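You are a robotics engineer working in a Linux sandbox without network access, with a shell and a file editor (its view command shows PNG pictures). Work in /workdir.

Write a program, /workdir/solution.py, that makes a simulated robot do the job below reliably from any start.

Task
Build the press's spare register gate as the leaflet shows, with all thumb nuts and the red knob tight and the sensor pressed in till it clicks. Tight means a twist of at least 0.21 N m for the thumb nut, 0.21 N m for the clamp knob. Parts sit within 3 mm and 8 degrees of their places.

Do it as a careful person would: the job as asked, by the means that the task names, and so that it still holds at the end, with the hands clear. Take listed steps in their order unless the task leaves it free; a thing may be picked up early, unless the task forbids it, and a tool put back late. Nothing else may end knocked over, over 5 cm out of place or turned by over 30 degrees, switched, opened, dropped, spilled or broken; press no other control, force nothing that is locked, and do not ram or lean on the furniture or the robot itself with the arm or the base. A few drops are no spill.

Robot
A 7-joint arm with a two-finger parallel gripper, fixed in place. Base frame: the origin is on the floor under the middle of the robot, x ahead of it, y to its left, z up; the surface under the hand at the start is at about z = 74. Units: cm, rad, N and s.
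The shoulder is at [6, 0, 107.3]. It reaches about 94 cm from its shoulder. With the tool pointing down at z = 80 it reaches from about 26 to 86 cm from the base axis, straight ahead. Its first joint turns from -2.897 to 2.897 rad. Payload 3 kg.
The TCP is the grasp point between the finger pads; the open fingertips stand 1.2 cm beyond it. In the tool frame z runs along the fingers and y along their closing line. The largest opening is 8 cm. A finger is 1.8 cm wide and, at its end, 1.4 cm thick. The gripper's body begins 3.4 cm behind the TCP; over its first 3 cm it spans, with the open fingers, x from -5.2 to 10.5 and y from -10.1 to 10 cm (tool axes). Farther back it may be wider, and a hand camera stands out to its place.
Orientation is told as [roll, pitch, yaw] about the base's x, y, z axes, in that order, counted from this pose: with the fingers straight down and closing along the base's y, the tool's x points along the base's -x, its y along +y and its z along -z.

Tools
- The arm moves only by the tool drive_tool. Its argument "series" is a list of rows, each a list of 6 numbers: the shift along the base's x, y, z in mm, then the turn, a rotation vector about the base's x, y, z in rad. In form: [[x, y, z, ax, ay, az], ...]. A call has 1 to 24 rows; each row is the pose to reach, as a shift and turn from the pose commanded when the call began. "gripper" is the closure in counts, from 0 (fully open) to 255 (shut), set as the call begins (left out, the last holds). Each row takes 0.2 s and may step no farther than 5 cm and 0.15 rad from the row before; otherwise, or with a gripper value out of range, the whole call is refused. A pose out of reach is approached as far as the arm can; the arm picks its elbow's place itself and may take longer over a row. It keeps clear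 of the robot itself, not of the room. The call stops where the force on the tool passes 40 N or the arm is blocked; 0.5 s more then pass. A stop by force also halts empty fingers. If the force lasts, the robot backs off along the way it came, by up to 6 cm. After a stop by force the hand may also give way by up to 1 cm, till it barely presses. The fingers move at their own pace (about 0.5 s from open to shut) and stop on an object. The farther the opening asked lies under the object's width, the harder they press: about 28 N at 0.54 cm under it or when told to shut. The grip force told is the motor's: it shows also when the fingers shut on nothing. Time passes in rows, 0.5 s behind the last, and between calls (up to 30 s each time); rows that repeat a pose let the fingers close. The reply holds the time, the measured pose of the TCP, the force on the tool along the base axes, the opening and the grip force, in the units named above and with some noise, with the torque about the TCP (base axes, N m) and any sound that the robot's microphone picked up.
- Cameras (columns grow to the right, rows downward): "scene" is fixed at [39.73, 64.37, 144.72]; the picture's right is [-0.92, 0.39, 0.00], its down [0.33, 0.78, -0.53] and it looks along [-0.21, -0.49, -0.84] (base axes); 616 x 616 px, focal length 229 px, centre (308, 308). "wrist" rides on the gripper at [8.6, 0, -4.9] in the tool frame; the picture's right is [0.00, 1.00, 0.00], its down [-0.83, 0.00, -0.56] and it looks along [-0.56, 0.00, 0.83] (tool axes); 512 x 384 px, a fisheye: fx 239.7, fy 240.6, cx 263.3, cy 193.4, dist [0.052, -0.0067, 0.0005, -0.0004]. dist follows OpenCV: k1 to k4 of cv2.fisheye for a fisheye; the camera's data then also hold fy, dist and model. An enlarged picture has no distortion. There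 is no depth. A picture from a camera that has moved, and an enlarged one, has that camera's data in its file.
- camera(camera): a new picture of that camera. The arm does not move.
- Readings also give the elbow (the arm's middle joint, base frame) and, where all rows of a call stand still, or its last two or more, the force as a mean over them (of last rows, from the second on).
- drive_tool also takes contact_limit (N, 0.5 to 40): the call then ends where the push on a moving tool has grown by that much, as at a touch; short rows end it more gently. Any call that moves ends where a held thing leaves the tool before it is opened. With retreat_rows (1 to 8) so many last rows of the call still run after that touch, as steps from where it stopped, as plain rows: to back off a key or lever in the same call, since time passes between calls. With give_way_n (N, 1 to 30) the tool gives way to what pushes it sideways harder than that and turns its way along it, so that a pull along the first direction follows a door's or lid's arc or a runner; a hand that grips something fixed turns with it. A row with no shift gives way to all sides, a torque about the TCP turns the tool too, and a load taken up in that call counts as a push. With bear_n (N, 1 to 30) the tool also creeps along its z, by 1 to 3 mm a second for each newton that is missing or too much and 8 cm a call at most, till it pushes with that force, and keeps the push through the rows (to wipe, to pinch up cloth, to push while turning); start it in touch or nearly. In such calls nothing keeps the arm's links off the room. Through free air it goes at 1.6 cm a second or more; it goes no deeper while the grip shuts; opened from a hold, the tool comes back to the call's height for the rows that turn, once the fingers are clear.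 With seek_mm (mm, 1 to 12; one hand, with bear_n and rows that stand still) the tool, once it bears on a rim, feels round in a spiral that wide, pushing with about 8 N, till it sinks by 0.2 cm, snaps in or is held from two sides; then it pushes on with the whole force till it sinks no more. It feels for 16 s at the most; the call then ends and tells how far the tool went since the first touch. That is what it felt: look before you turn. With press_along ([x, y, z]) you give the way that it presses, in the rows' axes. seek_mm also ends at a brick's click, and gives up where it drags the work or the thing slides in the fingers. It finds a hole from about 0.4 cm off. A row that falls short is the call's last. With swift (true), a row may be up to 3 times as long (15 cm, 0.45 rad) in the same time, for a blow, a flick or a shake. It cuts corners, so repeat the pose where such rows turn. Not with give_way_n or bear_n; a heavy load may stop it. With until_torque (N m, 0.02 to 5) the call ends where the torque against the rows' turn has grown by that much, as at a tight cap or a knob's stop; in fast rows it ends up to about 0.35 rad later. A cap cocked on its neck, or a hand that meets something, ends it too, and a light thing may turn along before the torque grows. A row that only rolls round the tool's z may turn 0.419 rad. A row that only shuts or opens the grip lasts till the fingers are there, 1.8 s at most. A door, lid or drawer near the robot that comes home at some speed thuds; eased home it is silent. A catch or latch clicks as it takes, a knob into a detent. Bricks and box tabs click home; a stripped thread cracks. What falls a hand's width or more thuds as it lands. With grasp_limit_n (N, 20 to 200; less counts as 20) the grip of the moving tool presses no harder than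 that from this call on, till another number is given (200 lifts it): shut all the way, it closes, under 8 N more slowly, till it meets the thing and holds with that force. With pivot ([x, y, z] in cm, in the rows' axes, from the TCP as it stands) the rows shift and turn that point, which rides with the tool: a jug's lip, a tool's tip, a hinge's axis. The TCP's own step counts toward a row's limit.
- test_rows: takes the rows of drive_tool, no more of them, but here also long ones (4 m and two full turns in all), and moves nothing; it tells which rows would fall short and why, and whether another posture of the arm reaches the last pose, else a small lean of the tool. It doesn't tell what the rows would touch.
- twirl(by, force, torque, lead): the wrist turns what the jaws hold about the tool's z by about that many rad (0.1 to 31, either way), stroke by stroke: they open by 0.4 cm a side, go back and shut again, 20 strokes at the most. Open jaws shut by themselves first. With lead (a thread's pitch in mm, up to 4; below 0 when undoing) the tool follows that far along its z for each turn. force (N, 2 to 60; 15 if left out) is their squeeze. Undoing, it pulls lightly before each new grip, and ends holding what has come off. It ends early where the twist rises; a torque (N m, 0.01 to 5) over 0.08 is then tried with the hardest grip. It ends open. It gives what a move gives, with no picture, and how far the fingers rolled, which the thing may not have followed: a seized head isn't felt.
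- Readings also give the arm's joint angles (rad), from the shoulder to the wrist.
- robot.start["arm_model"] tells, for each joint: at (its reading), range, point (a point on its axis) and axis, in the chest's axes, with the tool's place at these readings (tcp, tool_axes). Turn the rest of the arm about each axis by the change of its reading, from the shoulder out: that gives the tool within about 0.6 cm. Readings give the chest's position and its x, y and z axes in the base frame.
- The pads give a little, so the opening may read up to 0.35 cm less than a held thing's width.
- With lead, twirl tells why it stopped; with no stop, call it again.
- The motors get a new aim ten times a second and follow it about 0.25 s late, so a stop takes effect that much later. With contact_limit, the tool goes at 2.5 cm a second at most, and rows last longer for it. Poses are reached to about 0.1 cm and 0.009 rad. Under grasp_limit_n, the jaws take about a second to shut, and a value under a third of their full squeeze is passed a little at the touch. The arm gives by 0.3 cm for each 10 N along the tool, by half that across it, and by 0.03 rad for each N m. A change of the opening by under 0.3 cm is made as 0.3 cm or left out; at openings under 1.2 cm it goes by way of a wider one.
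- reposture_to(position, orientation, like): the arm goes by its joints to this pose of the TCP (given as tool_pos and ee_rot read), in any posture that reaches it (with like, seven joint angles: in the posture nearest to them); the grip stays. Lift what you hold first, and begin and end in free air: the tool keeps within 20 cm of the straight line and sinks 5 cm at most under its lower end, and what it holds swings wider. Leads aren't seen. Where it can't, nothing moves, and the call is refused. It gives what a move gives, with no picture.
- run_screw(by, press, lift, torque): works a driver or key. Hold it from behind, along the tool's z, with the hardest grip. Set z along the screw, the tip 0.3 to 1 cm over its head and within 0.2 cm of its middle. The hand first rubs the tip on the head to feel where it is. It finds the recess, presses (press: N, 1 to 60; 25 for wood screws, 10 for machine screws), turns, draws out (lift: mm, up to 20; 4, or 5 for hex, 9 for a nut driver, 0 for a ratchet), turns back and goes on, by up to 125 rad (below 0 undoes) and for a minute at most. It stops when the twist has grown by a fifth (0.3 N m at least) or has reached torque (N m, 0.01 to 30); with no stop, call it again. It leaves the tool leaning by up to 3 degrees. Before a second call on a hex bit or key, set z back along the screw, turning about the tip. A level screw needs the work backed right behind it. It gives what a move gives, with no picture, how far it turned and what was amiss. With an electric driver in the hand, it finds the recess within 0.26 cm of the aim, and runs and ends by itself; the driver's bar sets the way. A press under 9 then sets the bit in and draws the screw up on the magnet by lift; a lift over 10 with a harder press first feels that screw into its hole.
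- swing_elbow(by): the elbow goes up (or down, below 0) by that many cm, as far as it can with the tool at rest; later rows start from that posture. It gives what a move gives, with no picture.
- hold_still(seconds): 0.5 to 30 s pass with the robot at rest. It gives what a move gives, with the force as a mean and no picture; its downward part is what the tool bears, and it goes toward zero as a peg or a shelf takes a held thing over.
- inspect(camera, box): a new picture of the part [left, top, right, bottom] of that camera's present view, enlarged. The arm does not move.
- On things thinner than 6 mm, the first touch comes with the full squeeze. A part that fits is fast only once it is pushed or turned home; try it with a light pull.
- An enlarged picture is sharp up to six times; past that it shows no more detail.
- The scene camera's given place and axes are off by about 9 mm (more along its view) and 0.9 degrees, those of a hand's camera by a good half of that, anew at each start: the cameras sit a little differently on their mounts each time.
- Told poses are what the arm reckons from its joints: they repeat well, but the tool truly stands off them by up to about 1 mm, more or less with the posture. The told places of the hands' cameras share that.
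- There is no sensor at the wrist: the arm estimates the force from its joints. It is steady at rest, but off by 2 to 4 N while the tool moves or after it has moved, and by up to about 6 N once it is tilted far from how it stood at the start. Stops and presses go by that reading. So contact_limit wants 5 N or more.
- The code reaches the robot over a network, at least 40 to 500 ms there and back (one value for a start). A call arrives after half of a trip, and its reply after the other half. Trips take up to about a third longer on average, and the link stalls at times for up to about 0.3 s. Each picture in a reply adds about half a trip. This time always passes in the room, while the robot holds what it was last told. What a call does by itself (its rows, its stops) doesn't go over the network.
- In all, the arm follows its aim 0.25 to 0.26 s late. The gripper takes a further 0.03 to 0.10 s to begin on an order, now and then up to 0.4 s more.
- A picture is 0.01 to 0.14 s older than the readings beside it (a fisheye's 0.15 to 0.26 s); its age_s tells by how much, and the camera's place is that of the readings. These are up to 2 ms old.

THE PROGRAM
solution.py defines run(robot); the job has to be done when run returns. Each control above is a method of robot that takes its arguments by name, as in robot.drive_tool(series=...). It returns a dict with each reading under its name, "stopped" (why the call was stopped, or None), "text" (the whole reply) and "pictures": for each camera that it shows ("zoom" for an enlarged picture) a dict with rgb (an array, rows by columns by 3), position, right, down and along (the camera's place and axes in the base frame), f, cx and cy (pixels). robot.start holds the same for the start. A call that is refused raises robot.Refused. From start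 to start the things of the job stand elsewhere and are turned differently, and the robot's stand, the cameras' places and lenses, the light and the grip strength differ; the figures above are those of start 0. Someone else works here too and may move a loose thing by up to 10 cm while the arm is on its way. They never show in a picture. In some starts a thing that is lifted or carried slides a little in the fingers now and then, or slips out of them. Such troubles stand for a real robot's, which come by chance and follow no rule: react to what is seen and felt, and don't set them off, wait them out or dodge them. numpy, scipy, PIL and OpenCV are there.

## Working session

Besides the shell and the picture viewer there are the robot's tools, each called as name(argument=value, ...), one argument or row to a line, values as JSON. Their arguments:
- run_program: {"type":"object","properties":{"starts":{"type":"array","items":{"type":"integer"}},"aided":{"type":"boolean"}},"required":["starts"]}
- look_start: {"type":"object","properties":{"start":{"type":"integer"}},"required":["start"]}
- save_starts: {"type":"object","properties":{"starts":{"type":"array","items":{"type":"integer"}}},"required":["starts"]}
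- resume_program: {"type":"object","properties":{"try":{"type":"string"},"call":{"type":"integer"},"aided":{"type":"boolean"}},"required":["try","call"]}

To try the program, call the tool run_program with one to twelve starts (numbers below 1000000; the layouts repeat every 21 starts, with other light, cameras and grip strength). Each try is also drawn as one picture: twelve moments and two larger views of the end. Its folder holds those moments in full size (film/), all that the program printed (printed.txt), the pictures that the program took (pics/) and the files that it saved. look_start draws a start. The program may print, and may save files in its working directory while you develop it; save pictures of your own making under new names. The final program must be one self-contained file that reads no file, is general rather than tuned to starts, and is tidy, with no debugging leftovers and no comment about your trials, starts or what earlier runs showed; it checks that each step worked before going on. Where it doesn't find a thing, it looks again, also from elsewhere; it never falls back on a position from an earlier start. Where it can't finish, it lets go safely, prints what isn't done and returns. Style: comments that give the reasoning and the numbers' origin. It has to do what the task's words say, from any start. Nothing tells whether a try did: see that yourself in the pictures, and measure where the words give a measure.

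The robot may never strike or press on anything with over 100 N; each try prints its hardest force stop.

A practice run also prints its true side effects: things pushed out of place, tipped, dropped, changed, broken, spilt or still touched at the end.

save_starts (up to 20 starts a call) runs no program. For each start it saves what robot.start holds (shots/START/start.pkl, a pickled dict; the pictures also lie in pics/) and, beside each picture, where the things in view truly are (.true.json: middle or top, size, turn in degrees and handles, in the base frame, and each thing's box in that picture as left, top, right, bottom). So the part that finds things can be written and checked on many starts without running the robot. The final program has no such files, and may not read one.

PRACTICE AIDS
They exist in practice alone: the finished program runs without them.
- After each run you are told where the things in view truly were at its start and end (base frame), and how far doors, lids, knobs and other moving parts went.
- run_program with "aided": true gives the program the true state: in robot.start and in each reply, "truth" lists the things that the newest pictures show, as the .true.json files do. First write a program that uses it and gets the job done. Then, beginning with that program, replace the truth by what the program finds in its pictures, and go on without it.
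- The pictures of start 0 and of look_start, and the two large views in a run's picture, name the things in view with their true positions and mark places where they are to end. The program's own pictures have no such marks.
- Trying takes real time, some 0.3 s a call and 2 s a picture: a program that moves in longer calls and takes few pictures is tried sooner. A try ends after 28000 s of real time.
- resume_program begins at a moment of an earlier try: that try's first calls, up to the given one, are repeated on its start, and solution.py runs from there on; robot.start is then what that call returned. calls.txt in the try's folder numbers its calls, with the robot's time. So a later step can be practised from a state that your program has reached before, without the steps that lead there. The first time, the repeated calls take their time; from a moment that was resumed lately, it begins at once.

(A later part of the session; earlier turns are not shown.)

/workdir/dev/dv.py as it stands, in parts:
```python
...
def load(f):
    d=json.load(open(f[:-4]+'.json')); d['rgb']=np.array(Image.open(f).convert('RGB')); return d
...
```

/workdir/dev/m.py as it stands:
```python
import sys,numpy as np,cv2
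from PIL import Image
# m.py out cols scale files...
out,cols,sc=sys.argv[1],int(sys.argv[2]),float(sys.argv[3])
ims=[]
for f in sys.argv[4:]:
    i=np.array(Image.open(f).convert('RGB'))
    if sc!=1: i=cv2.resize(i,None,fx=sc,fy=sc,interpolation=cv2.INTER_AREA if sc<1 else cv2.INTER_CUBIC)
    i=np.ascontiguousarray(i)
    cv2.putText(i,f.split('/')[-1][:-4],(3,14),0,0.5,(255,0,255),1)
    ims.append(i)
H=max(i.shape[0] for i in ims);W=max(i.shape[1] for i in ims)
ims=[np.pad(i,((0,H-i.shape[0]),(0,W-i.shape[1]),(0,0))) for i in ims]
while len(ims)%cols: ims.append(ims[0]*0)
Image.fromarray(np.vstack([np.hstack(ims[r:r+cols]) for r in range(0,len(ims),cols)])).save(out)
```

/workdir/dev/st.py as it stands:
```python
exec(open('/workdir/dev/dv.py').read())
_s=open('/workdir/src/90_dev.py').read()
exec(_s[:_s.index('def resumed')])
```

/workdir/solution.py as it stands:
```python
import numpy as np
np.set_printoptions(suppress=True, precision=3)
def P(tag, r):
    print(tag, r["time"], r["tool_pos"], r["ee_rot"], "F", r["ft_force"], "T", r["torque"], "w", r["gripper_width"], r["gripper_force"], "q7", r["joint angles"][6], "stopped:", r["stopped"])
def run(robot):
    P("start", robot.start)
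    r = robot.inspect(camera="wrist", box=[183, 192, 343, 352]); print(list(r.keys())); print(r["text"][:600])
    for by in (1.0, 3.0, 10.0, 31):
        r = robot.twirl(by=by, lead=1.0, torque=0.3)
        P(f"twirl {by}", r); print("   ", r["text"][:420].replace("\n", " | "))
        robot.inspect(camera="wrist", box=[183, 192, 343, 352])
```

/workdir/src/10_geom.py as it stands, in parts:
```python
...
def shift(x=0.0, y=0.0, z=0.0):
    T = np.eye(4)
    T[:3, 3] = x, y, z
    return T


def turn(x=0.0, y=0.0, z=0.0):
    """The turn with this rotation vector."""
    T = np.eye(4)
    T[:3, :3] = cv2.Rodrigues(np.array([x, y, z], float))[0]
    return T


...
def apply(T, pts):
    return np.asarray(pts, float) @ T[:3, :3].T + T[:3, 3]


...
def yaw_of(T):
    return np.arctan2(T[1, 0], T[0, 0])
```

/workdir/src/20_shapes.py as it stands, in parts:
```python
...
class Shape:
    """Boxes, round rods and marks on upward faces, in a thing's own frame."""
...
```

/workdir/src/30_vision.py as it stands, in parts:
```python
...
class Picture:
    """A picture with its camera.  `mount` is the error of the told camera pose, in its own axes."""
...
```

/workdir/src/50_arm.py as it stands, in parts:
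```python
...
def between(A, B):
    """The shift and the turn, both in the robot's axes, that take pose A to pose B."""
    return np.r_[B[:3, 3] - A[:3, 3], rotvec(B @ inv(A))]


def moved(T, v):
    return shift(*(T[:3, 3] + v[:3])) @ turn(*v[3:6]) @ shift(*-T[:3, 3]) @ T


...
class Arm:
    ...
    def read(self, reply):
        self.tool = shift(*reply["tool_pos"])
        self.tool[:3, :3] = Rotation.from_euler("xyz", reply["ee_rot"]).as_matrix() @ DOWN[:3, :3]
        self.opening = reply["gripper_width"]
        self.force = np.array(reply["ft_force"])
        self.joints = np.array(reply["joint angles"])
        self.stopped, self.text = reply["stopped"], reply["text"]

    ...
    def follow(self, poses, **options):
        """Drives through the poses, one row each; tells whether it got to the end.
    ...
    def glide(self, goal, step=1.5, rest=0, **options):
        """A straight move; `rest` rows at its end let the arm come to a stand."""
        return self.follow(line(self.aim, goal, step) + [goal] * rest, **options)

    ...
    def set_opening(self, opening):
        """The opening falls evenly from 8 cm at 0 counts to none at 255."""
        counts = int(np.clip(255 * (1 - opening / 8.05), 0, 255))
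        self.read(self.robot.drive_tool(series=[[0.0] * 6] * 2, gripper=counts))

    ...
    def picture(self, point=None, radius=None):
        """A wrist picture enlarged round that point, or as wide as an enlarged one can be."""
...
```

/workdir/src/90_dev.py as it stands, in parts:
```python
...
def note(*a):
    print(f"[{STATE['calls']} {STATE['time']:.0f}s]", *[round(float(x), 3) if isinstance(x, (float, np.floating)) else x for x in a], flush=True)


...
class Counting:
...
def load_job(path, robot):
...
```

resume_program(
  try="011_start8",
  call=57,
)

```text
start 8: the program ran to its end; ended at 161 s after 9 calls; force stops 0; side effects: none; picture: runs/012_start8/film.png
truly, at the start (base frame, cm): drive roller middle [8.2, 66.6, 76.6], turned 49.0 degrees; pinch roller middle [3.7, 70.5, 76.6], turned 49.0 degrees; bridge bar middle [18.4, 64.4, 74.6], turned 44.0 degrees; head stop bar middle [19.8, 53.3, 74.7], turned 46.0 degrees; stop finger middle [58.7, 35.8, 76.6], turned -32.0 degrees; stop finger middle [63.5, 32.8, 76.6], turned -32.0 degrees; stop finger middle [68.2, 29.8, 76.6], turned -32.0 degrees; stop finger middle [73.0, 26.8, 76.6], turned -32.0 degrees; bearing block middle [52.5, 49.1, 76.2], turned -140.0 degrees; pinch spring middle [60.6, 10.0, 75.0], turned -93.0 degrees; bearing block middle [40.4, 22.8, 76.2], turned 22.0 degrees; pinch spring middle [36.0, 16.5, 75.0], turned 40.0 degrees; side guide middle [56.6, 21.0, 74.7], turned 42.0 degrees; jogger pad middle [56.3, 1.5, 75.1], turned 57.0 degrees; clamp knob middle [52.8, 13.6, 74.8], turned -150.0 degrees; sheet sensor middle [47.3, 25.9, 75.1], turned 0.0 degrees
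truly, at the end (base frame, cm): drive roller middle [8.2, 66.6, 76.6], turned 49.0 degrees; pinch roller middle [3.7, 70.5, 76.6], turned 49.0 degrees; bridge bar middle [18.4, 64.4, 74.6], turned 44.0 degrees; head stop bar middle [41.8, 49.0, 76.7], turned -45.0 degrees; stop finger middle [58.7, 35.8, 76.6], turned -32.0 degrees; stop finger middle [63.5, 32.8, 76.6], turned -32.0 degrees; stop finger middle [68.2, 29.8, 76.6], turned -32.0 degrees; stop finger middle [73.0, 26.8, 76.6], turned -32.0 degrees; bearing block middle [52.5, 49.1, 76.2], turned -140.0 degrees; bearing block middle [40.4, 22.8, 76.2], turned 22.0 degrees; side guide middle [56.6, 21.0, 74.7], turned 42.0 degrees; jogger pad middle [56.3, 1.5, 75.1], turned 57.0 degrees; clamp knob middle [52.8, 13.6, 74.8], turned -150.0 degrees; sheet sensor middle [47.3, 25.9, 75.1], turned 0.0 degrees; thumb nut middle [34.5, 25.1, 74.8], turned -87.0 degrees; thumb nut middle [24.9, 30.4, 74.8], turned -100.0 degrees
 of its own
twirl 1.0 123.4 [34.19, 56.68, 79.91] [-0.002, -0.003, -2.833] F [-0.3, 0.2, -0.7] T [-0.03, 0.02, 0.1] w 4.26 0.2 q7 -1.881 stopped: None
    time: 123.4 | tool_pos: [34.19, 56.68, 79.91] | ee_rot: [-0.002, -0.003, -2.833] | ft_force: [-0.3, 0.2, -0.7] | mean force: [-0.13, 0.22, -0.86] | torque: [-0.03, 0.02, 0.1] | gripper_width: 4.26 | gripper_force: 0.2 | joint angles: [0.443, 0.834, 0.714, 1.833, -0.761, 0.773, -1.881] | elbow: [28.59, 16.69, 123.9] | chest position: [0.01, -0.01, 107.29] | chest axes: [[1.0, 0.0, 0.0], [0.0, 1.0, 0.0], [0.0, 0.0, 1.0]] | fingers rolled: 0.9
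twirl 3.0 137.2 [34.32, 56.56, 79.92] [0.002, -0.012, 2.367] F [-0.3, 0.0, -1.0] T [0.09, 0.05, 0.07] w 4.28 0.1 q7 -0.913 stopped: the twist at the wrist rose to the torque asked for
    time: 137.2 | tool_pos: [34.32, 56.56, 79.92] | ee_rot: [0.002, -0.012, 2.367] | ft_force: [-0.3, 0.0, -1.0] | mean force: [-0.09, -0.2, -0.93] | torque: [0.09, 0.05, 0.07] | gripper_width: 4.28 | gripper_force: 0.1 | joint angles: [0.59, 0.75, 0.539, 1.857, -0.562, 0.689, -0.913] | elbow: [25.9, 18.39, 125.61] | chest position: [0.01, -0.01, 107.29] | chest axes: [[1.0, 0.0, 0.0], [0.0, 1.0, 0.0], [0.0, 0.0, 1.0]] | fingers rolled: 1.1 | str
twirl 10.0 149.0 [34.3, 56.55, 79.95] [-0.002, -0.026, 2.36] F [1.2, 0.4, -1.2] T [0.05, 0.24, 0.12] w 4.19 0.1 q7 -0.915 stopped: the twist at the wrist rose to the torque asked for
    time: 149.0 | tool_pos: [34.3, 56.55, 79.95] | ee_rot: [-0.002, -0.026, 2.36] | ft_force: [1.2, 0.4, -1.2] | mean force: [1.27, 0.28, -1.14] | torque: [0.05, 0.24, 0.12] | gripper_width: 4.19 | gripper_force: 0.1 | joint angles: [0.579, 0.749, 0.545, 1.864, -0.553, 0.675, -0.915] | elbow: [26.01, 18.2, 125.61] | chest position: [0.01, -0.01, 107.29] | chest axes: [[1.0, 0.0, 0.0], [0.0, 1.0, 0.0], [0.0, 0.0, 1.0]] | fingers rolled: 0.0 | stro
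twirl 31 160.5 [34.33, 56.53, 79.97] [0.0, -0.035, 2.346] F [2.2, -0.2, 0.0] T [0.03, 0.24, 0.07] w 4.19 0.0 q7 -0.909 stopped: the twist at the wrist rose to the torque asked for
    time: 160.5 | tool_pos: [34.33, 56.53, 79.97] | ee_rot: [0.0, -0.035, 2.346] | ft_force: [2.2, -0.2, 0.0] | mean force: [2.73, -0.56, -0.1] | torque: [0.03, 0.24, 0.07] | gripper_width: 4.19 | gripper_force: 0.0 | joint angles: [0.576, 0.749, 0.546, 1.868, -0.545, 0.67, -0.909] | elbow: [25.99, 18.1, 125.59] | chest position: [0.01, -0.01, 107.29] | chest axes: [[1.0, 0.0, 0.0], [0.0, 1.0, 0.0], [0.0, 0.0, 1.0]] | fingers rolled: 0.017 | stro
```

```bash
cd /workdir; head -30 runs/012_start8/printed.txt | cut -c1-330; ls runs/012_start8/pics; python dev/m.py view/a.png 3 0.9 runs/012_start8/pics/*zoom.png
```

```text
start 117.5 [34.26, 56.63, 79.88] [-0.005, 0.003, -1.833] F [1.6, -1.2, 1.1] T [0.08, 0.21, 0.03] w 2.71 38.0 q7 -2.78 stopped: stopped in row 4: the force on the tool changed by as much as was asked; the commanded pose now lies on the row's line, as far along as the tool got
['stopped', 'text', '2.69 times; it has an f, cx and cy of its own', 'pictures']
2.69 times; it has an f, cx and cy of its own
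twirl 1.0 123.4 [34.19, 56.68, 79.91] [-0.002, -0.003, -2.833] F [-0.3, 0.2, -0.7] T [-0.03, 0.02, 0.1] w 4.26 0.2 q7 -1.881 stopped: None
    time: 123.4 | tool_pos: [34.19, 56.68, 79.91] | ee_rot: [-0.002, -0.003, -2.833] | ft_force: [-0.3, 0.2, -0.7] | mean force: [-0.13, 0.22, -0.86] | torque: [-0.03, 0.02, 0.1] | gripper_width: 4.26 | gripper_force: 0.2 | joint angles: [0.443, 0.834, 0.714, 1.833, -0.761, 0.773, -1.881] | elbow: [28.59, 16.69, 123.9] | chest p
twirl 3.0 137.2 [34.32, 56.56, 79.92] [0.002, -0.012, 2.367] F [-0.3, 0.0, -1.0] T [0.09, 0.05, 0.07] w 4.28 0.1 q7 -0.913 stopped: the twist at the wrist rose to the torque asked for
    time: 137.2 | tool_pos: [34.32, 56.56, 79.92] | ee_rot: [0.002, -0.012, 2.367] | ft_force: [-0.3, 0.0, -1.0] | mean force: [-0.09, -0.2, -0.93] | torque: [0.09, 0.05, 0.07] | gripper_width: 4.28 | gripper_force: 0.1 | joint angles: [0.59, 0.75, 0.539, 1.857, -0.562, 0.689, -0.913] | elbow: [25.9, 18.39, 125.61] | chest posit
twirl 10.0 149.0 [34.3, 56.55, 79.95] [-0.002, -0.026, 2.36] F [1.2, 0.4, -1.2] T [0.05, 0.24, 0.12] w 4.19 0.1 q7 -0.915 stopped: the twist at the wrist rose to the torque asked for
    time: 149.0 | tool_pos: [34.3, 56.55, 79.95] | ee_rot: [-0.002, -0.026, 2.36] | ft_force: [1.2, 0.4, -1.2] | mean force: [1.27, 0.28, -1.14] | torque: [0.05, 0.24, 0.12] | gripper_width: 4.19 | gripper_force: 0.1 | joint angles: [0.579, 0.749, 0.545, 1.864, -0.553, 0.675, -0.915] | elbow: [26.01, 18.2, 125.61] | chest positi
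twirl 31 160.5 [34.33, 56.53, 79.97] [0.0, -0.035, 2.346] F [2.2, -0.2, 0.0] T [0.03, 0.24, 0.07] w 4.19 0.0 q7 -0.909 stopped: the twist at the wrist rose to the torque asked for
    time: 160.5 | tool_pos: [34.33, 56.53, 79.97] | ee_rot: [0.0, -0.035, 2.346] | ft_force: [2.2, -0.2, 0.0] | mean force: [2.73, -0.56, -0.1] | torque: [0.03, 0.24, 0.07] | gripper_width: 4.19 | gripper_force: 0.0 | joint angles: [0.576, 0.749, 0.546, 1.868, -0.545, 0.67, -0.909] | elbow: [25.99, 18.1, 125.59] | chest position
074_zoom.json
074_zoom.png
077_zoom.json
077_zoom.png
080_zoom.json
080_zoom.png
083_zoom.json
083_zoom.png
086_zoom.json
086_zoom.png
```

View /workdir/view/a.png

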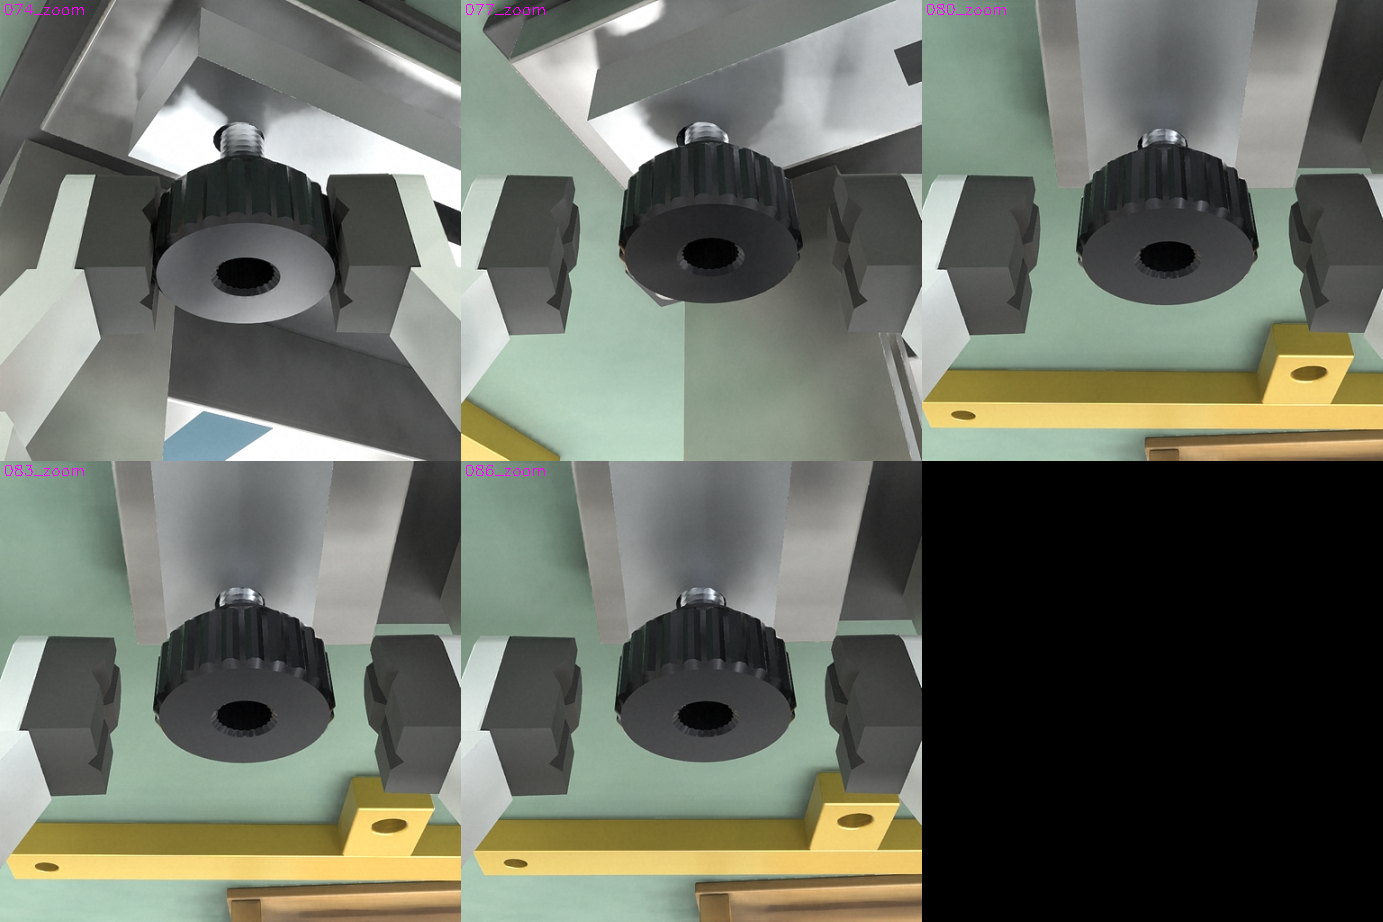

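```bash
cd /workdir; cat runs/012_start8/calls.txt | tail -10; ls runs/012_start8 runs/012_start8/film; grep -o "fingers rolled.*" runs/012_start8/printed.txt; cat runs/012_start8/pics/074_zoom.json
```

```text
57 117.5 s drive_tool
58 117.6 s inspect
59 123.4 s twirl
60 123.5 s inspect
61 137.2 s twirl
62 137.6 s inspect
63 149.0 s twirl
64 149.1 s inspect
65 160.5 s twirl
66 160.6 s inspect
runs/012_start8:
calls.txt
film
film.png
pics
printed.txt
solution.py

runs/012_start8/film:
00_0s.png
01_16s.png
02_29s.png
03_36s.png
04_65s.png
05_76s.png
06_90s.png
07_102s.png
08_114s.png
09_123s.png
10_149s.png
11_161s.png
fingers rolled: 0.9
fingers rolled: 1.1 | str
fingers rolled: 0.0 | stro
fingers rolled: 0.017 | stro
{"position": [36.34, 64.94, 84.79], "right": [0.966, -0.2584, -0.0049], "down": [-0.2115, -0.8011, 0.5599], "along": [-0.1487, -0.5399, -0.8285], "f": 644.9, "cx": 256.8, "cy": 5.0, "age_s": 0.188}
```

```bash
cd /workdir; cat > dev/ex.sh <<'E'
#!/bin/bash
cd /workdir; cat src/[0-9]*.py dev/$1.py > solution.py; python -m py_compile solution.py && rm -rf __pycache__
E
chmod +x dev/ex.sh
cat > dev/e2.py <<'E'

NUT2 = Shape(rods=[(0, 0, 1.3, 0.4, 1.6)], rings=[(0, 0, 1.6, 0.47)])
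def run(robot):
    robot = Counting(robot)
    job = load_job("/workdir/runs/011_start8/state043.pkl", robot)
    arm = job.arm
    arm.read(robot.start); arm.aim = arm.tool
    base = job.scene.base.pose
    pose = base @ shift(6.7, 10.8, 4.5)
    def look(tag):
        nonlocal pose
        p = arm.picture(apply(pose, (0, 0, 1)), 3)
        pose, m = fit(NUT2, pose, [p], np.array([0.02, 0.02, 0.3, 0.01, 0.01, 0.001]), (0.3, 0.2, 0.1, 0.06))
        note(tag, "nut", (inv(base) @ pose)[:3, 3], m, "tool", (inv(base) @ arm.tool)[:3, 3], "cam", (inv(arm.tool) @ p.told)[:3, 3], arm.force)
    look("start")
    T0 = arm.tool
    for k in range(3):
        r = robot.twirl(by=6.28, lead=1.0, torque=0.3)
        arm.read(r); arm.aim = arm.tool
        note(r["stopped"], r["text"][r["text"].index("fingers rolled"):], between(T0, arm.tool))
        arm.glide(moved(T0, np.r_[0, 0, arm.tool[2, 3] - T0[2, 3], 0, 0, 0]), rest=2)
        look("twirled")
E
dev/ex.sh e2
```

```text
(no output)
```

resume_program(
  try="011_start8",
  call=57,
)

```text
start 8: the program ran to its end; ended at 164 s after 10 calls; force stops 2, the hardest at 40 N; side effects: none; picture: runs/013_start8/film.png
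truly, at the start (base frame, cm): drive roller middle [8.2, 66.6, 76.6], turned 49.0 degrees; pinch roller middle [3.7, 70.5, 76.6], turned 49.0 degrees; bridge bar middle [18.4, 64.4, 74.6], turned 44.0 degrees; head stop bar middle [19.8, 53.3, 74.7], turned 46.0 degrees; stop finger middle [58.7, 35.8, 76.6], turned -32.0 degrees; stop finger middle [63.5, 32.8, 76.6], turned -32.0 degrees; stop finger middle [68.2, 29.8, 76.6], turned -32.0 degrees; stop finger middle [73.0, 26.8, 76.6], turned -32.0 degrees; bearing block middle [52.5, 49.1, 76.2], turned -140.0 degrees; pinch spring middle [60.6, 10.0, 75.0], turned -93.0 degrees; bearing block middle [40.4, 22.8, 76.2], turned 22.0 degrees; pinch spring middle [36.0, 16.5, 75.0], turned 40.0 degrees; side guide middle [56.6, 21.0, 74.7], turned 42.0 degrees; jogger pad middle [56.3, 1.5, 75.1], turned 57.0 degrees; clamp knob middle [52.8, 13.6, 74.8], turned -150.0 degrees; sheet sensor middle [47.3, 25.9, 75.1], turned 0.0 degrees
truly, at the end (base frame, cm): drive roller middle [8.2, 66.6, 76.6], turned 49.0 degrees; pinch roller middle [3.7, 70.5, 76.6], turned 49.0 degrees; bridge bar middle [18.4, 64.4, 74.6], turned 44.0 degrees; head stop bar middle [41.8, 49.0, 76.7], turned -45.0 degrees; stop finger middle [58.7, 35.8, 76.6], turned -32.0 degrees; stop finger middle [63.5, 32.8, 76.6], turned -32.0 degrees; stop finger middle [68.2, 29.8, 76.6], turned -32.0 degrees; stop finger middle [73.0, 26.8, 76.6], turned -32.0 degrees; bearing block middle [52.5, 49.1, 76.2], turned -140.0 degrees; bearing block middle [40.4, 22.8, 76.2], turned 22.0 degrees; side guide middle [56.6, 21.0, 74.7], turned 42.0 degrees; jogger pad middle [56.3, 1.5, 75.1], turned 57.0 degrees; clamp knob middle [52.8, 13.6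, 74.8], turned -150.0 degrees; sheet sensor middle [47.3, 25.9, 75.1], turned 0.0 degrees; thumb nut middle [34.5, 25.1, 74.8], turned -87.0 degrees; thumb nut middle [24.9, 30.4, 74.8], turned -100.0 degrees
[44 0s] start nut [ 6.699 10.796  4.514] 0.846 tool [ 6.825 10.643  5.931] cam [ 8.58  -0.17  -4.883] [ 1.6 -1.2  1.1]
[45 138s] the grip shut on nothing fingers rolled: 1.972
strokes: 2
stopped: the grip shut on nothing [ 0.02  -0.01  -0.42  -0.005  0.004 -1.228]
[47 141s] twirled nut [ 6.699 10.797  4.387] 0.168 tool [ 6.832 10.664  5.511] cam [ 8.59  -0.162 -4.874] [ 0.9 -1.1 -0.7]
[48 148s] the force on the tool passed its limit at 40 N (the readings are from after the stop); the commanded pose is now the measured one fingers rolled: 1.972
strokes: 2 [ 0.02  -0.08  -0.35  -0.008  0.008 -2.078]
[50 149s] twirled nut [ 6.7   10.796  4.187] 0.114 tool [ 6.804 10.565  5.581] cam [ 8.434  0.041 -4.874] [ 1.  -0.5  0.7]
[51 160s] the twist at the wrist rose to the torque asked for fingers rolled: 0.209
strokes: 2
stopped: the twist at the wrist rose to the torque asked for [ 0.    -0.07  -0.32  -0.01   0.006 -2.076]
[53 164s] twirled nut [ 6.7   10.797  4.119] 0.195 tool [ 6.903 10.636  5.621] cam [ 8.589 -0.179 -4.844] [ 0.7  0.7 -0.3]
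```

```bash
cd /workdir; ls runs/013_start8/pics; python dev/m.py view/a.png 4 0.8 runs/013_start8/pics/*zoom.png
```

```text
075_zoom.json
075_zoom.png
079_zoom.json
079_zoom.png
083_zoom.json
083_zoom.png
087_zoom.json
087_zoom.png
```

View /workdir/view/a.png

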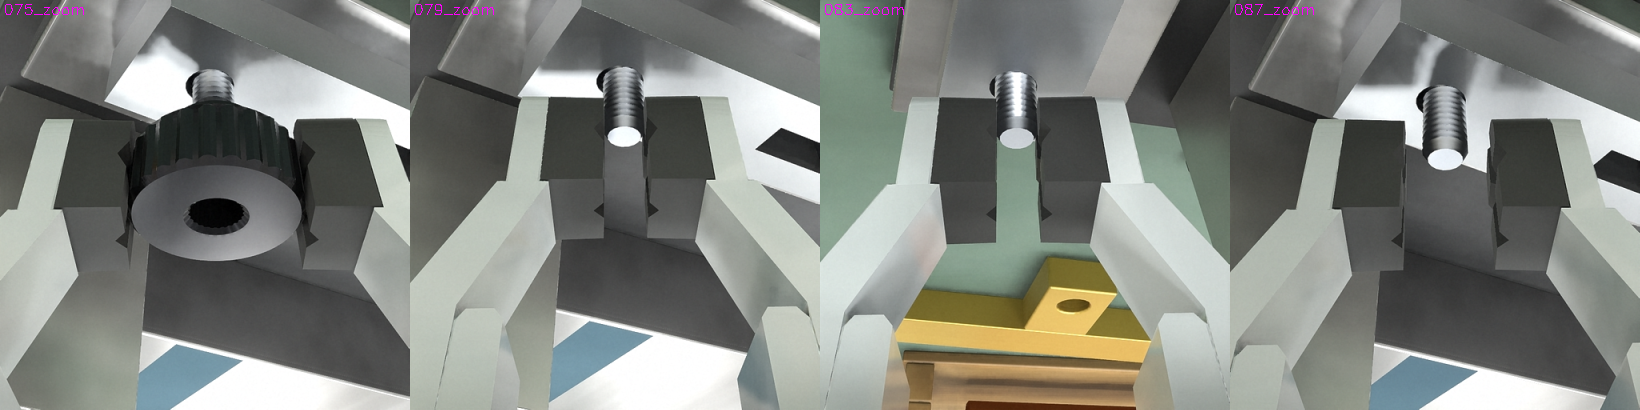

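```bash
cd /workdir; cat > dev/e3.py <<'E'

NUT2 = Shape(rods=[(0, 0, 1.3, 0.4, 1.6)], rings=[(0, 0, 1.6, 0.47)])
def run(robot):
    robot = Counting(robot)
    job = load_job("/workdir/runs/011_start8/state043.pkl", robot)
    arm = job.arm
    arm.read(robot.start); arm.aim = arm.tool
    base = job.scene.base.pose
    pose = base @ shift(6.7, 10.8, 4.5)
    def look(tag):
        nonlocal pose
        p = arm.picture(apply(pose, (0, 0, 1)), 3)
        pose, m = fit(NUT2, pose, [p], np.array([0.02, 0.02, 0.3, 0.01, 0.01, 0.001]), (0.3, 0.2, 0.1, 0.06))
        note(tag, "nut", (inv(base) @ pose)[2, 3], m, "cam", (inv(arm.tool) @ p.told)[:3, 3])
    look("start")
    T0 = arm.tool
    def roll(a, n, **k):
        z = arm.aim[:3, 2]
        r = robot.drive_tool(series=[[0.0] * 6] + [[0, 0, 0, *(z * a * (i + 1) / n)] for i in range(n)], **k)
        arm.read(r); arm.aim = arm.tool
        note("  roll", a, r["stopped"], between(T0, arm.tool), "F", arm.force, "T", r["torque"], "w", arm.opening, r["text"][r["text"].index("chest axes") + 65:])
    for k in range(10):
        roll(1.6, 4, gripper=255, bear_n=6, until_torque=0.3)
        roll(-1.6, 4, gripper=140)
        look("stroke")
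E
dev/ex.sh e3
```

```text
(no output)
```

resume_program(
  try="011_start8",
  call=57,
)

```text
start 8: the program ran to its end; ended at 158 s after 31 calls; force stops 9, the hardest at 54 N; side effects: none; picture: runs/014_start8/film.png
truly, at the start (base frame, cm): drive roller middle [8.2, 66.6, 76.6], turned 49.0 degrees; pinch roller middle [3.7, 70.5, 76.6], turned 49.0 degrees; bridge bar middle [18.4, 64.4, 74.6], turned 44.0 degrees; head stop bar middle [19.8, 53.3, 74.7], turned 46.0 degrees; stop finger middle [58.7, 35.8, 76.6], turned -32.0 degrees; stop finger middle [63.5, 32.8, 76.6], turned -32.0 degrees; stop finger middle [68.2, 29.8, 76.6], turned -32.0 degrees; stop finger middle [73.0, 26.8, 76.6], turned -32.0 degrees; bearing block middle [52.5, 49.1, 76.2], turned -140.0 degrees; pinch spring middle [60.6, 10.0, 75.0], turned -93.0 degrees; bearing block middle [40.4, 22.8, 76.2], turned 22.0 degrees; pinch spring middle [36.0, 16.5, 75.0], turned 40.0 degrees; side guide middle [56.6, 21.0, 74.7], turned 42.0 degrees; jogger pad middle [56.3, 1.5, 75.1], turned 57.0 degrees; clamp knob middle [52.8, 13.6, 74.8], turned -150.0 degrees; sheet sensor middle [47.3, 25.9, 75.1], turned 0.0 degrees
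truly, at the end (base frame, cm): drive roller middle [8.2, 66.6, 76.6], turned 49.0 degrees; pinch roller middle [3.7, 70.5, 76.6], turned 49.0 degrees; bridge bar middle [18.4, 64.4, 74.6], turned 44.0 degrees; head stop bar middle [42.0, 48.9, 76.7], turned -45.0 degrees; stop finger middle [58.7, 35.8, 76.6], turned -32.0 degrees; stop finger middle [63.5, 32.8, 76.6], turned -32.0 degrees; stop finger middle [68.2, 29.8, 76.6], turned -32.0 degrees; stop finger middle [73.0, 26.8, 76.6], turned -32.0 degrees; bearing block middle [52.5, 49.1, 76.2], turned -140.0 degrees; bearing block middle [40.4, 22.8, 76.2], turned 22.0 degrees; side guide middle [56.6, 21.0, 74.7], turned 42.0 degrees; jogger pad middle [56.3, 1.5, 75.1], turned 57.0 degrees; clamp knob middle [52.8, 13.6, 74.8], turned -150.0 degrees; sheet sensor middle [47.3, 25.9, 75.1], turned 0.0 degrees; thumb nut middle [34.5, 25.1, 74.8], turned -87.0 degrees; thumb nut middle [24.9, 30.4, 74.8], turned -100.0 degrees
t at 40 N (the readings are from after the stop); the commanded pose is now the measured one [-0.13   0.2   -1.17  -0.005 -0.013 -0.083] F [ 1.6 -0.7 -0.3] T [0.07, 0.2, 0.05] w 3.06 tops so far: 5, the hardest at 54 N
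stopped in row 1: the force on the tool passed its limit at 40 N (the readings are from after the stop); the commanded pose is now the measured one
[67 150s]   roll -1.6 stopped in row 4: the force on the tool passed its limit at 40 N (the readings are from after the stop); the commanded pose is now the measured one [-0.15   0.25  -1.16  -0.01  -0.019  0.342] F [ 0.1  0.1 -1.2] T [0.01, -0.02, 0.02] w 3.56 tops so far: 6, the hardest at 54 N
stopped in row 4: the force on the tool passed its limit at 40 N (the readings are from after the stop); the commanded pose is now the measured one
[68 150s] stroke nut 4.1 0.719 cam [ 8.631 -0.148 -4.866]
[69 153s]   roll 1.6 None [ 0.23  -0.01  -1.18  -0.003 -0.02  -1.255] F [ 5.7 -8.9  9.8] T [0.09, 0.53, 0.13] w 2.69 .0003, 1.0]]
stops so far: 6, the hardest at 54 N
[70 155s]   roll -1.6 stopped in row 5: the force on the tool passed its limit at 40 N (the readings are from after the stop); the commanded pose is now the measured one [-0.4    0.14  -1.22  -0.01  -0.02  -0.096] F [-0.6  0.4  0.5] T [-0.13, 0.03, 0.12] w 3.61 tops so far: 7, the hardest at 54 N
stopped in row 5: the force on the tool passed its limit at 40 N (the readings are from after the stop); the commanded pose is now the measured one
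[71 155s] stroke nut 4.049 0.752 cam [ 8.603 -0.127 -4.853]
[72 156s]   roll 1.6 stopped in row 1: the force on the tool passed its limit at 40 N (the readings are from after the stop); the commanded pose is now the measured one [-0.19   0.04  -1.18  -0.012 -0.014 -0.101] F [ 1.9 -1.3  2.2] T [-0.05, 0.16, 0.16] w 3.08 1.0]]
stops so far: 8, the hardest at 54 N
stopped in row 1: the force on the tool passed its limit at 40 N (the readings are from after the stop); the commanded pose is now the measured one
[73 158s]   roll -1.6 stopped in row 4: the force on the tool passed its limit at 40 N (the readings are from after the stop); the commanded pose is now the measured one [-0.38   0.17  -1.18  -0.007 -0.022  0.328] F [ 1.  -0.4  0. ] T [0.08, 0.22, 0.1] w 3.59 tops so far: 9, the hardest at 54 N
stopped in row 4: the force on the tool passed its limit at 40 N (the readings are from after the stop); the commanded pose is now the measured one
[74 158s] stroke nut 4.052 0.668 cam [ 8.642 -0.119 -4.86 ]
```

```bash
cd /workdir; grep '^\[' runs/014_start8/printed.txt | sed 's/(the readings.*measured one//' | cut -c1-220 | head -24;  python dev/m.py view/a.png 6 0.6 runs/014_start8/pics/*zoom.png
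```

```text
[44 0s] start nut 4.514 0.846 cam [ 8.58  -0.17  -4.883]
[45 120s]   roll 1.6 None [-0.05  -0.01  -0.32  -0.005  0.01  -1.6  ] F [-0.3 -2.9  8.4] T [-0.17, 0.11, -0.04] w 2.71 .0002, 1.0]]
[46 122s]   roll -1.6 None [-0.02  -0.03  -0.55   0.003 -0.004  0.007] F [ 0.3 -0.1 -0.3] T [-0.02, 0.09, 0.17] w 3.61 1.0]]
[47 122s] stroke nut 4.236 0.837 cam [ 8.612 -0.129 -4.82 ]
[48 124s]   roll 1.6 None [-0.01  -0.03  -0.63   0.003  0.011 -1.594] F [-0.7 -1.6  5.9] T [-0.12, 0.17, 0.01] w 2.69 .0002, 1.0]]
[49 126s]   roll -1.6 None [-0.11  -0.01  -0.94   0.009 -0.008  0.008] F [0.7 1.5 0. ] T [-0.17, 0.21, 0.0] w 3.61 1.0]]
[50 126s] stroke nut 4.195 0.854 cam [ 8.601 -0.088 -4.87 ]
[51 129s]   roll 1.6 None [-0.04  -0.02  -0.97   0.007  0.004 -1.6  ] F [ 0.2 -1.   7. ] T [-0.05, 0.04, 0.07] w 2.71 .0001, 1.0]]
[52 131s]   roll -1.6 None [-0.01   0.04  -1.19   0.003 -0.006  0.004] F [ 0.9 -0.9  1.4] T [0.05, 0.03, 0.02] w 3.61 
[53 131s] stroke nut 4.138 0.814 cam [ 8.592 -0.181 -4.85 ]
[54 134s]   roll 1.6 stopped in row 3: the torque grew by the amount asked; the commanded pose is now the measured one [ 0.03   0.03  -1.18  -0.001 -0.007 -0.41 ] F [ 2.2 -0.8 -1.3] T [0.07, 0.15, 0.13] w 2.69 .0001, 1.0
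[55 135s]   roll -1.6 stopped in row 5: the force on the tool passed its limit at 54 N  [ 0.13   0.02  -1.18  -0.013 -0.011  0.304] F [-0.1  0.7  1.7] T [-0.09, 0.22, 0.13] w 3.59 001, -0.0001, 1.0]]
[56 135s] stroke nut 4.118 0.599 cam [ 8.658 -0.302 -4.93 ]
[57 137s]   roll 1.6 stopped in row 4: the torque grew by the amount asked; the commanded pose is now the measured one [-0.02  -0.02  -1.2   -0.004 -0.009 -0.359] F [ 0.7 -0.9  0.5] T [0.05, 0.21, 0.02] w 2.67 tops so fa
[58 139s]   roll -1.6 stopped in row 4: the force on the tool passed its limit at 40 N  [ 0.07   0.03  -1.16  -0.003 -0.014  0.306] F [ 1.5  1.2 -0.1] T [-0.11, 0.09, -0.1] w 3.68 tops so far: 2, the hardest at 54 N
[59 139s] stroke nut 4.115 0.807 cam [ 8.637 -0.159 -4.824]
[60 141s]   roll 1.6 stopped in row 4: the torque grew by the amount asked; the commanded pose is now the measured one [ 0.     0.04  -1.2   -0.001 -0.007 -0.418] F [ 0.7 -0.9  0. ] T [0.14, 0.43, 0.16] w 2.74 .0001, 1.0
[61 143s]   roll -1.6 stopped in row 5: the force on the tool passed its limit at 40 N  [ 0.     0.16  -1.17   0.005 -0.02   0.316] F [ 2.2  2.9 -4. ] T [-0.19, 0.09, -0.16] w 3.63 1.0]]
[62 143s] stroke nut 4.096 0.8 cam [ 8.663 -0.139 -4.876]
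[63 146s]   roll 1.6 None [ 0.17   0.    -1.18   0.011 -0.013 -1.283] F [ 3.5 -4.8  3.6] T [-0.28, 0.11, 0.07] w 2.74 .0003, 1.0]]
[64 148s]   roll -1.6 stopped in row 5: the force on the tool passed its limit at 40 N  [-0.15   0.19  -1.22  -0.007 -0.02  -0.08 ] F [-0.3  0.4  0.2] T [-0.03, 0.06, 0.0] w 3.63 tops so far: 4, the hardest at 54 N
[65 148s] stroke nut 4.072 0.752 cam [ 8.595 -0.167 -4.876]
[66 149s]   roll 1.6 stopped in row 1: the force on the tool passed its limit at 40 N  [-0.13   0.2   -1.17  -0.005 -0.013 -0.083] F [ 1.6 -0.7 -0.3] T [0.07, 0.2, 0.05] w 3.06 tops so far: 5, the hardest at 54 N
[67 150s]   roll -1.6 stopped in row 4: the force on the tool passed its limit at 40 N  [-0.15   0.25  -1.16  -0.01  -0.019  0.342] F [ 0.1  0.1 -1.2] T [0.01, -0.02, 0.02] w 3.56 tops so far: 6, the hardest at 54 N
```

View /workdir/view/a.png

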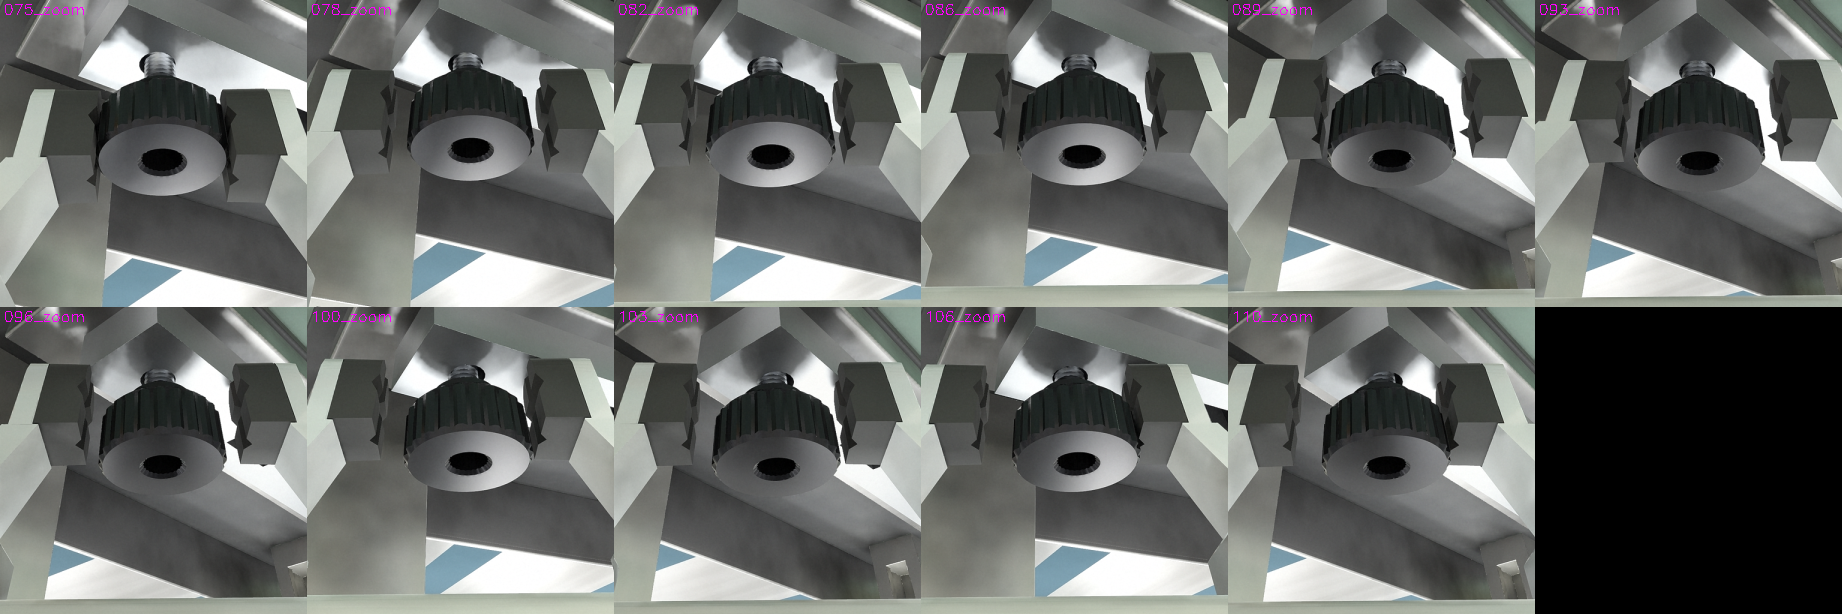

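```bash
cd /workdir; cat > dev/t20.py <<'E'
exec(open('/workdir/dev/dv.py').read())
for s in range(12):
    st=pickle.load(open(f'/workdir/shots/{s}/start.pkl','rb'))
    T=shift(*st['tool_pos']); T[:3,:3]=Rotation.from_euler('xyz',st['ee_rot']).as_matrix()@DOWN[:3,:3]
    p=Picture(st['pictures']['wrist'],np.eye(4))
    print(s,st['tool_pos'],st['ee_rot'],between(CAMERA,inv(T)@p.told), st['chest position'])
E
python dev/t20.py; ls runs; grep -c . runs/006*/printed.txt runs/007*/printed.txt runs/008_start8/printed.txt; head -c 600 runs/008_start8/printed.txt
```

```text
0 [42.65, 13.06, 113.18] [0.0, 0.0, 0.0] [-0.11   0.09   0.05   0.     0.    -0.001] [-0.0, 0.02, 107.31]
1 [37.66, 30.56, 107.38] [0.0, 0.0, 0.0] [ 0.02  -0.1    0.04   0.     0.002 -0.001] [0.0, -0.01, 107.29]
2 [39.08, 12.59, 109.35] [0.0, 0.0, 0.0] [-0.19  -0.04   0.04   0.    -0.    -0.002] [-0.02, -0.01, 107.28]
3 [45.74, 10.89, 105.95] [-0.002, 0.0, 0.002] [ 0.15  -0.062  0.03   0.    -0.    -0.001] [0.01, -0.02, 107.29]
4 [7.38, 41.1, 105.73] [0.0, 0.0, 0.0] [ 0.07  -0.14   0.02   0.001  0.     0.   ] [-0.01, 0.0, 107.3]
5 [48.72, -3.01, 113.64] [0.0, 0.0, 0.002] [ 0.1    0.087  0.03   0.001  0.001 -0.   ] [0.0, 0.01, 107.3]
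6 [46.15, -14.12, 104.83] [0.0, 0.0, 0.0] [ 0.2    0.01   0.04   0.001  0.002 -0.   ] [-0.0, 0.01, 107.3]
7 [11.35, 43.3, 113.02] [-0.001, 0.0, 0.003] [-0.18  -0.04   0.05  -0.001  0.    -0.002] [-0.0, -0.0, 107.29]
8 [51.76, 4.58, 114.27] [0.0, -0.002, 0.002] [0.16  0.058 0.042 0.001 0.002 0.001] [0.01, -0.01, 107.29]
9 [27.61, 48.68, 112.55] [0.0, 0.0, 0.0] [-0.05   0.18   0.05  -0.    -0.001 -0.001] [0.0, -0.01, 107.32]
10 [24.48, 43.68, 110.41] [0.0, 0.0, 0.0] [-0.03  -0.12   0.06  -0.001  0.001 -0.002] [0.01, 0.0, 107.31]
11 [13.49, 45.03, 104.65] [0.002, 0.0, -0.002] [-0.11  -0.047  0.04  -0.     0.001  0.   ] [-0.0, 0.0, 107.32]
002_start1
003_start16
004_start16
005_start16
006_start16
007_start16
008_start0
008_start1
008_start2
008_start3
008_start4
008_start5
008_start6
008_start7
008_start8
008_start9
009_start16
010_start9
011_start8
012_start8
013_start8
014_start8
runs/006_start16/printed.txt:10
runs/007_start16/printed.txt:4
runs/008_start8/printed.txt:0
```

```bash
cd /workdir
cat > dev/e4.py <<'E'

NUT2 = Shape(rods=[(0, 0, 1.3, 0.4, 1.6)], rings=[(0, 0, 1.6, 0.47)])
def run(robot):
    robot = Counting(robot)
    job = load_job("/workdir/runs/011_start8/state043.pkl", robot)
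    arm = job.arm
    arm.read(robot.start); arm.aim = arm.tool
    base = job.scene.base.pose
    pose = base @ shift(6.7, 10.8, 4.5)
    def look(tag):
        nonlocal pose
        p = arm.picture(apply(pose, (0, 0, 1)), 3)
        pose, m = fit(NUT2, pose, [p], np.array([0.02, 0.02, 0.3, 0.01, 0.01, 0.001]), (0.3, 0.2, 0.1, 0.06))
        note(tag, "nut", (inv(base) @ pose)[2, 3], m)
        return (inv(base) @ pose)[2, 3]
    def extra():
        return arm.text[arm.text.index("chest axes"):].split("\n", 1)[1:]
    T0 = shift(*(pose[:2, 3] - (-0.16, 0.045)), arm.tool[2, 3]) @ turn(z=yaw_of(arm.tool @ DOWN)) @ DOWN
    note(between(T0, arm.tool))
    def roll(a, step=0.4, then=(), **k):
        n = int(np.ceil(abs(a) / step))
        before = arm.tool
        arm.follow([arm.aim @ turn(z=a * i / n) for i in range(n + 1)] + list(then), **k)
        return -between(before, arm.tool)[5]
    r = robot.drive_tool(series=[[0.0] * 6] * 2, bear_n=7, seek_mm=2); arm.read(r); note("seek", between(T0, arm.tool), arm.force, extra())
    arm.aim = arm.tool
    roll(1.6, bear_n=6); note("first", between(T0, arm.tool), arm.force)
    arm.set_opening(3.6); arm.aim, arm.trust = arm.tool, 0
    total, z = 0, look("first")
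    for k in range(30):
        start = shift(z=base[2, 3] + z + 1.45 - T0[2, 3]) @ T0
        roll(between(arm.aim, start)[5] * -1, then=[start], gripper=140)
        if k % 4 == 0: z = look(f"total {total:.2f}")
        a = roll(1.6, 0.4 if z > 3.55 else 0.1, gripper=255, until_torque=0.15)
        total += a; z -= 0.2 * a / 6.28
        note("  stroke", a, (arm.stopped or "")[:60], between(start, arm.tool)[:3], arm.force, arm.text[arm.text.index("torque:"):][:28].split("\n")[0])
        if arm.stopped and z < 3.55: break
    for t in (0.15, 0.25, 0.35):
        roll(between(arm.aim, start)[5] * -1, then=[start], gripper=140)
        look("seat")
        a = roll(1.2, 0.06, gripper=255, until_torque=t)
        note("  tight", t, a, (arm.stopped or "")[:60], arm.force, arm.text[arm.text.index("torque:"):][:28].split("\n")[0], extra())
    r = robot.camera(camera="wrist"); print([t for t in r.get("truth", []) if "nut" in str(t)])
E
dev/ex.sh e4
```

```text
(no output)
```

resume_program(
  try="011_start8",
  call=57,
  aided=true,
)

```text
start 8: the program ran to its end; ended at 244 s after 64 calls; force stops 0; side effects: gate nut3 is still touched; picture: runs/015_start8/film.png
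truly, at the start (base frame, cm): drive roller middle [8.2, 66.6, 76.6], turned 49.0 degrees; pinch roller middle [3.7, 70.5, 76.6], turned 49.0 degrees; bridge bar middle [18.4, 64.4, 74.6], turned 44.0 degrees; head stop bar middle [19.8, 53.3, 74.7], turned 46.0 degrees; stop finger middle [58.7, 35.8, 76.6], turned -32.0 degrees; stop finger middle [63.5, 32.8, 76.6], turned -32.0 degrees; stop finger middle [68.2, 29.8, 76.6], turned -32.0 degrees; stop finger middle [73.0, 26.8, 76.6], turned -32.0 degrees; bearing block middle [52.5, 49.1, 76.2], turned -140.0 degrees; pinch spring middle [60.6, 10.0, 75.0], turned -93.0 degrees; bearing block middle [40.4, 22.8, 76.2], turned 22.0 degrees; pinch spring middle [36.0, 16.5, 75.0], turned 40.0 degrees; side guide middle [56.6, 21.0, 74.7], turned 42.0 degrees; jogger pad middle [56.3, 1.5, 75.1], turned 57.0 degrees; clamp knob middle [52.8, 13.6, 74.8], turned -150.0 degrees; sheet sensor middle [47.3, 25.9, 75.1], turned 0.0 degrees
truly, at the end (base frame, cm): drive roller middle [8.2, 66.6, 76.6], turned 49.0 degrees; pinch roller middle [3.7, 70.5, 76.6], turned 49.0 degrees; bridge bar middle [18.4, 64.4, 74.6], turned 44.0 degrees; head stop bar middle [41.8, 49.0, 76.7], turned -45.0 degrees; stop finger middle [58.7, 35.8, 76.6], turned -32.0 degrees; stop finger middle [63.5, 32.8, 76.6], turned -32.0 degrees; stop finger middle [68.2, 29.8, 76.6], turned -32.0 degrees; stop finger middle [73.0, 26.8, 76.6], turned -32.0 degrees; bearing block middle [52.5, 49.1, 76.2], turned -140.0 degrees; bearing block middle [40.4, 22.8, 76.2], turned 22.0 degrees; pinch spring middle [36.0, 16.5, 75.0], turned 40.0 degrees; side guide middle [56.6, 21.0, 74.7], turned 42.0 degrees; jogger pad middle [56.3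, 1.5, 75.1], turned 57.0 degrees; clamp knob middle [52.8, 13.6, 74.8], turned -150.0 degrees; sheet sensor middle [47.3, 25.9, 75.1], turned 0.0 degrees; thumb nut middle [34.5, 25.1, 74.8], turned -87.0 degrees
0.01  0.003 0.018] [1.3 1.1 0.2] torque: [-0.09, 0.13, -0.1]
[63 156s]   stroke 1.604  [-0.03   0.013 -0.051] [ 0.4  1.4 -0.5] torque: [-0.01, 0.09, 0.11]
[65 160s]   stroke 1.599  [0.03  0.023 0.01 ] [ 0.8 -1.2 -1.8] torque: [0.17, 0.13, 0.2]
[67 162s] total 12.83 nut 3.991 0.807
[68 164s]   stroke 0.886 stopped in row 4: the torque grew by the amount asked; the c [-0.03  -0.027 -0.029] [ 0.3 -0.1  0. ] torque: [0.17, 0.11, 0.11]
[70 168s]   stroke 1.605  [0.04  0.003 0.007] [ 1.2 -0.3 -0.6] torque: [0.04, 0.18, 0.06]
[72 172s]   stroke 1.606  [ 0.     0.003 -0.052] [ 0.2  1.3 -0.5] torque: [-0.13, -0.04, -0.01
[74 176s]   stroke 1.602  [ 0.05  -0.007  0.029] [ 3.2 -0.2 -0.2] torque: [0.16, 0.17, 0.14]
[76 178s] total 18.53 nut 3.885 0.762
[77 180s]   stroke 0.715 stopped in row 4: the torque grew by the amount asked; the c [ 0.01   0.013 -0.02 ] [1.3 1.  0.1] torque: [-0.06, 0.19, 0.18]
[79 184s]   stroke 1.604  [-0.02   0.023 -0.063] [ 1.4  1.1 -0.5] torque: [0.05, 0.19, -0.05]
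[81 189s]   stroke 1.596  [-0.03   0.023 -0.012] [ 1.2 -0.9  0.4] torque: [0.19, 0.11, 0.02]
[83 193s]   stroke 1.601  [-0.05   0.033  0.009] [-1.1 -0.5  0.9] torque: [0.08, -0.07, 0.18]
[85 195s] total 24.04 nut 3.765 0.733
[86 197s]   stroke 1.602  [-0.03   0.003  0.03 ] [-1.4  0.3  0.4] torque: [0.11, -0.04, 0.07]
[88 201s]   stroke 1.602  [-0.05   0.013  0.046] [-2.4 -1.1 -0.1] torque: [0.08, 0.08, 0.17]
[90 205s]   stroke 1.605  [ 0.01   0.003 -0.043] [ 0.8  1.4 -0.8] torque: [-0.13, 0.16, 0.05]
[92 209s]   stroke 1.603  [-0.03   0.023 -0.022] [-1.5 -0.7  0.3] torque: [0.04, 0.29, 0.06]
[94 211s] total 30.46 nut 3.595 0.875
[95 214s]   stroke 1.604  [ 0.03   0.013 -0.031] [ 0.9  0.6 -0.3] torque: [0.04, 0.15, 0.17]
[97 222s]   stroke 1.566 stopped in row 17: the torque grew by the amount asked; the  [-0.03   0.023 -0.005] [ 1.1 -1.   0.5] torque: [0.02, 0.04, 0.18]
[99 224s] seat nut 3.54 0.834
[100 229s]   tight 0.15 1.199  [ 0.3 -0.1 -1.3] torque: [0.09, 0.14, 0.03] []
[102 231s] seat nut 3.544 0.817
[103 237s]   tight 0.25 1.2  [-0.2  0.7 -0.2] torque: [-0.06, 0.08, -0.02] []
[105 240s] seat nut 3.523 0.816
[106 244s]   tight 0.35 0.746 stopped in row 15: the torque grew by the amount asked; the  [ 1.  -0.3  2. ] torque: [-0.08, 0.23, 0.05] ['stopped in row 15: the torque grew by the amount asked; the commanded pose is now the measured one']
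[{'name': 'thumb nut', 'centre': [34.5, 25.1, 74.8], 'size': [2.8, 2.8, 1.6], 'yaw': -87.0, 'tilt': 0, 'foot_top_z': [74.0, 75.6]}]
```

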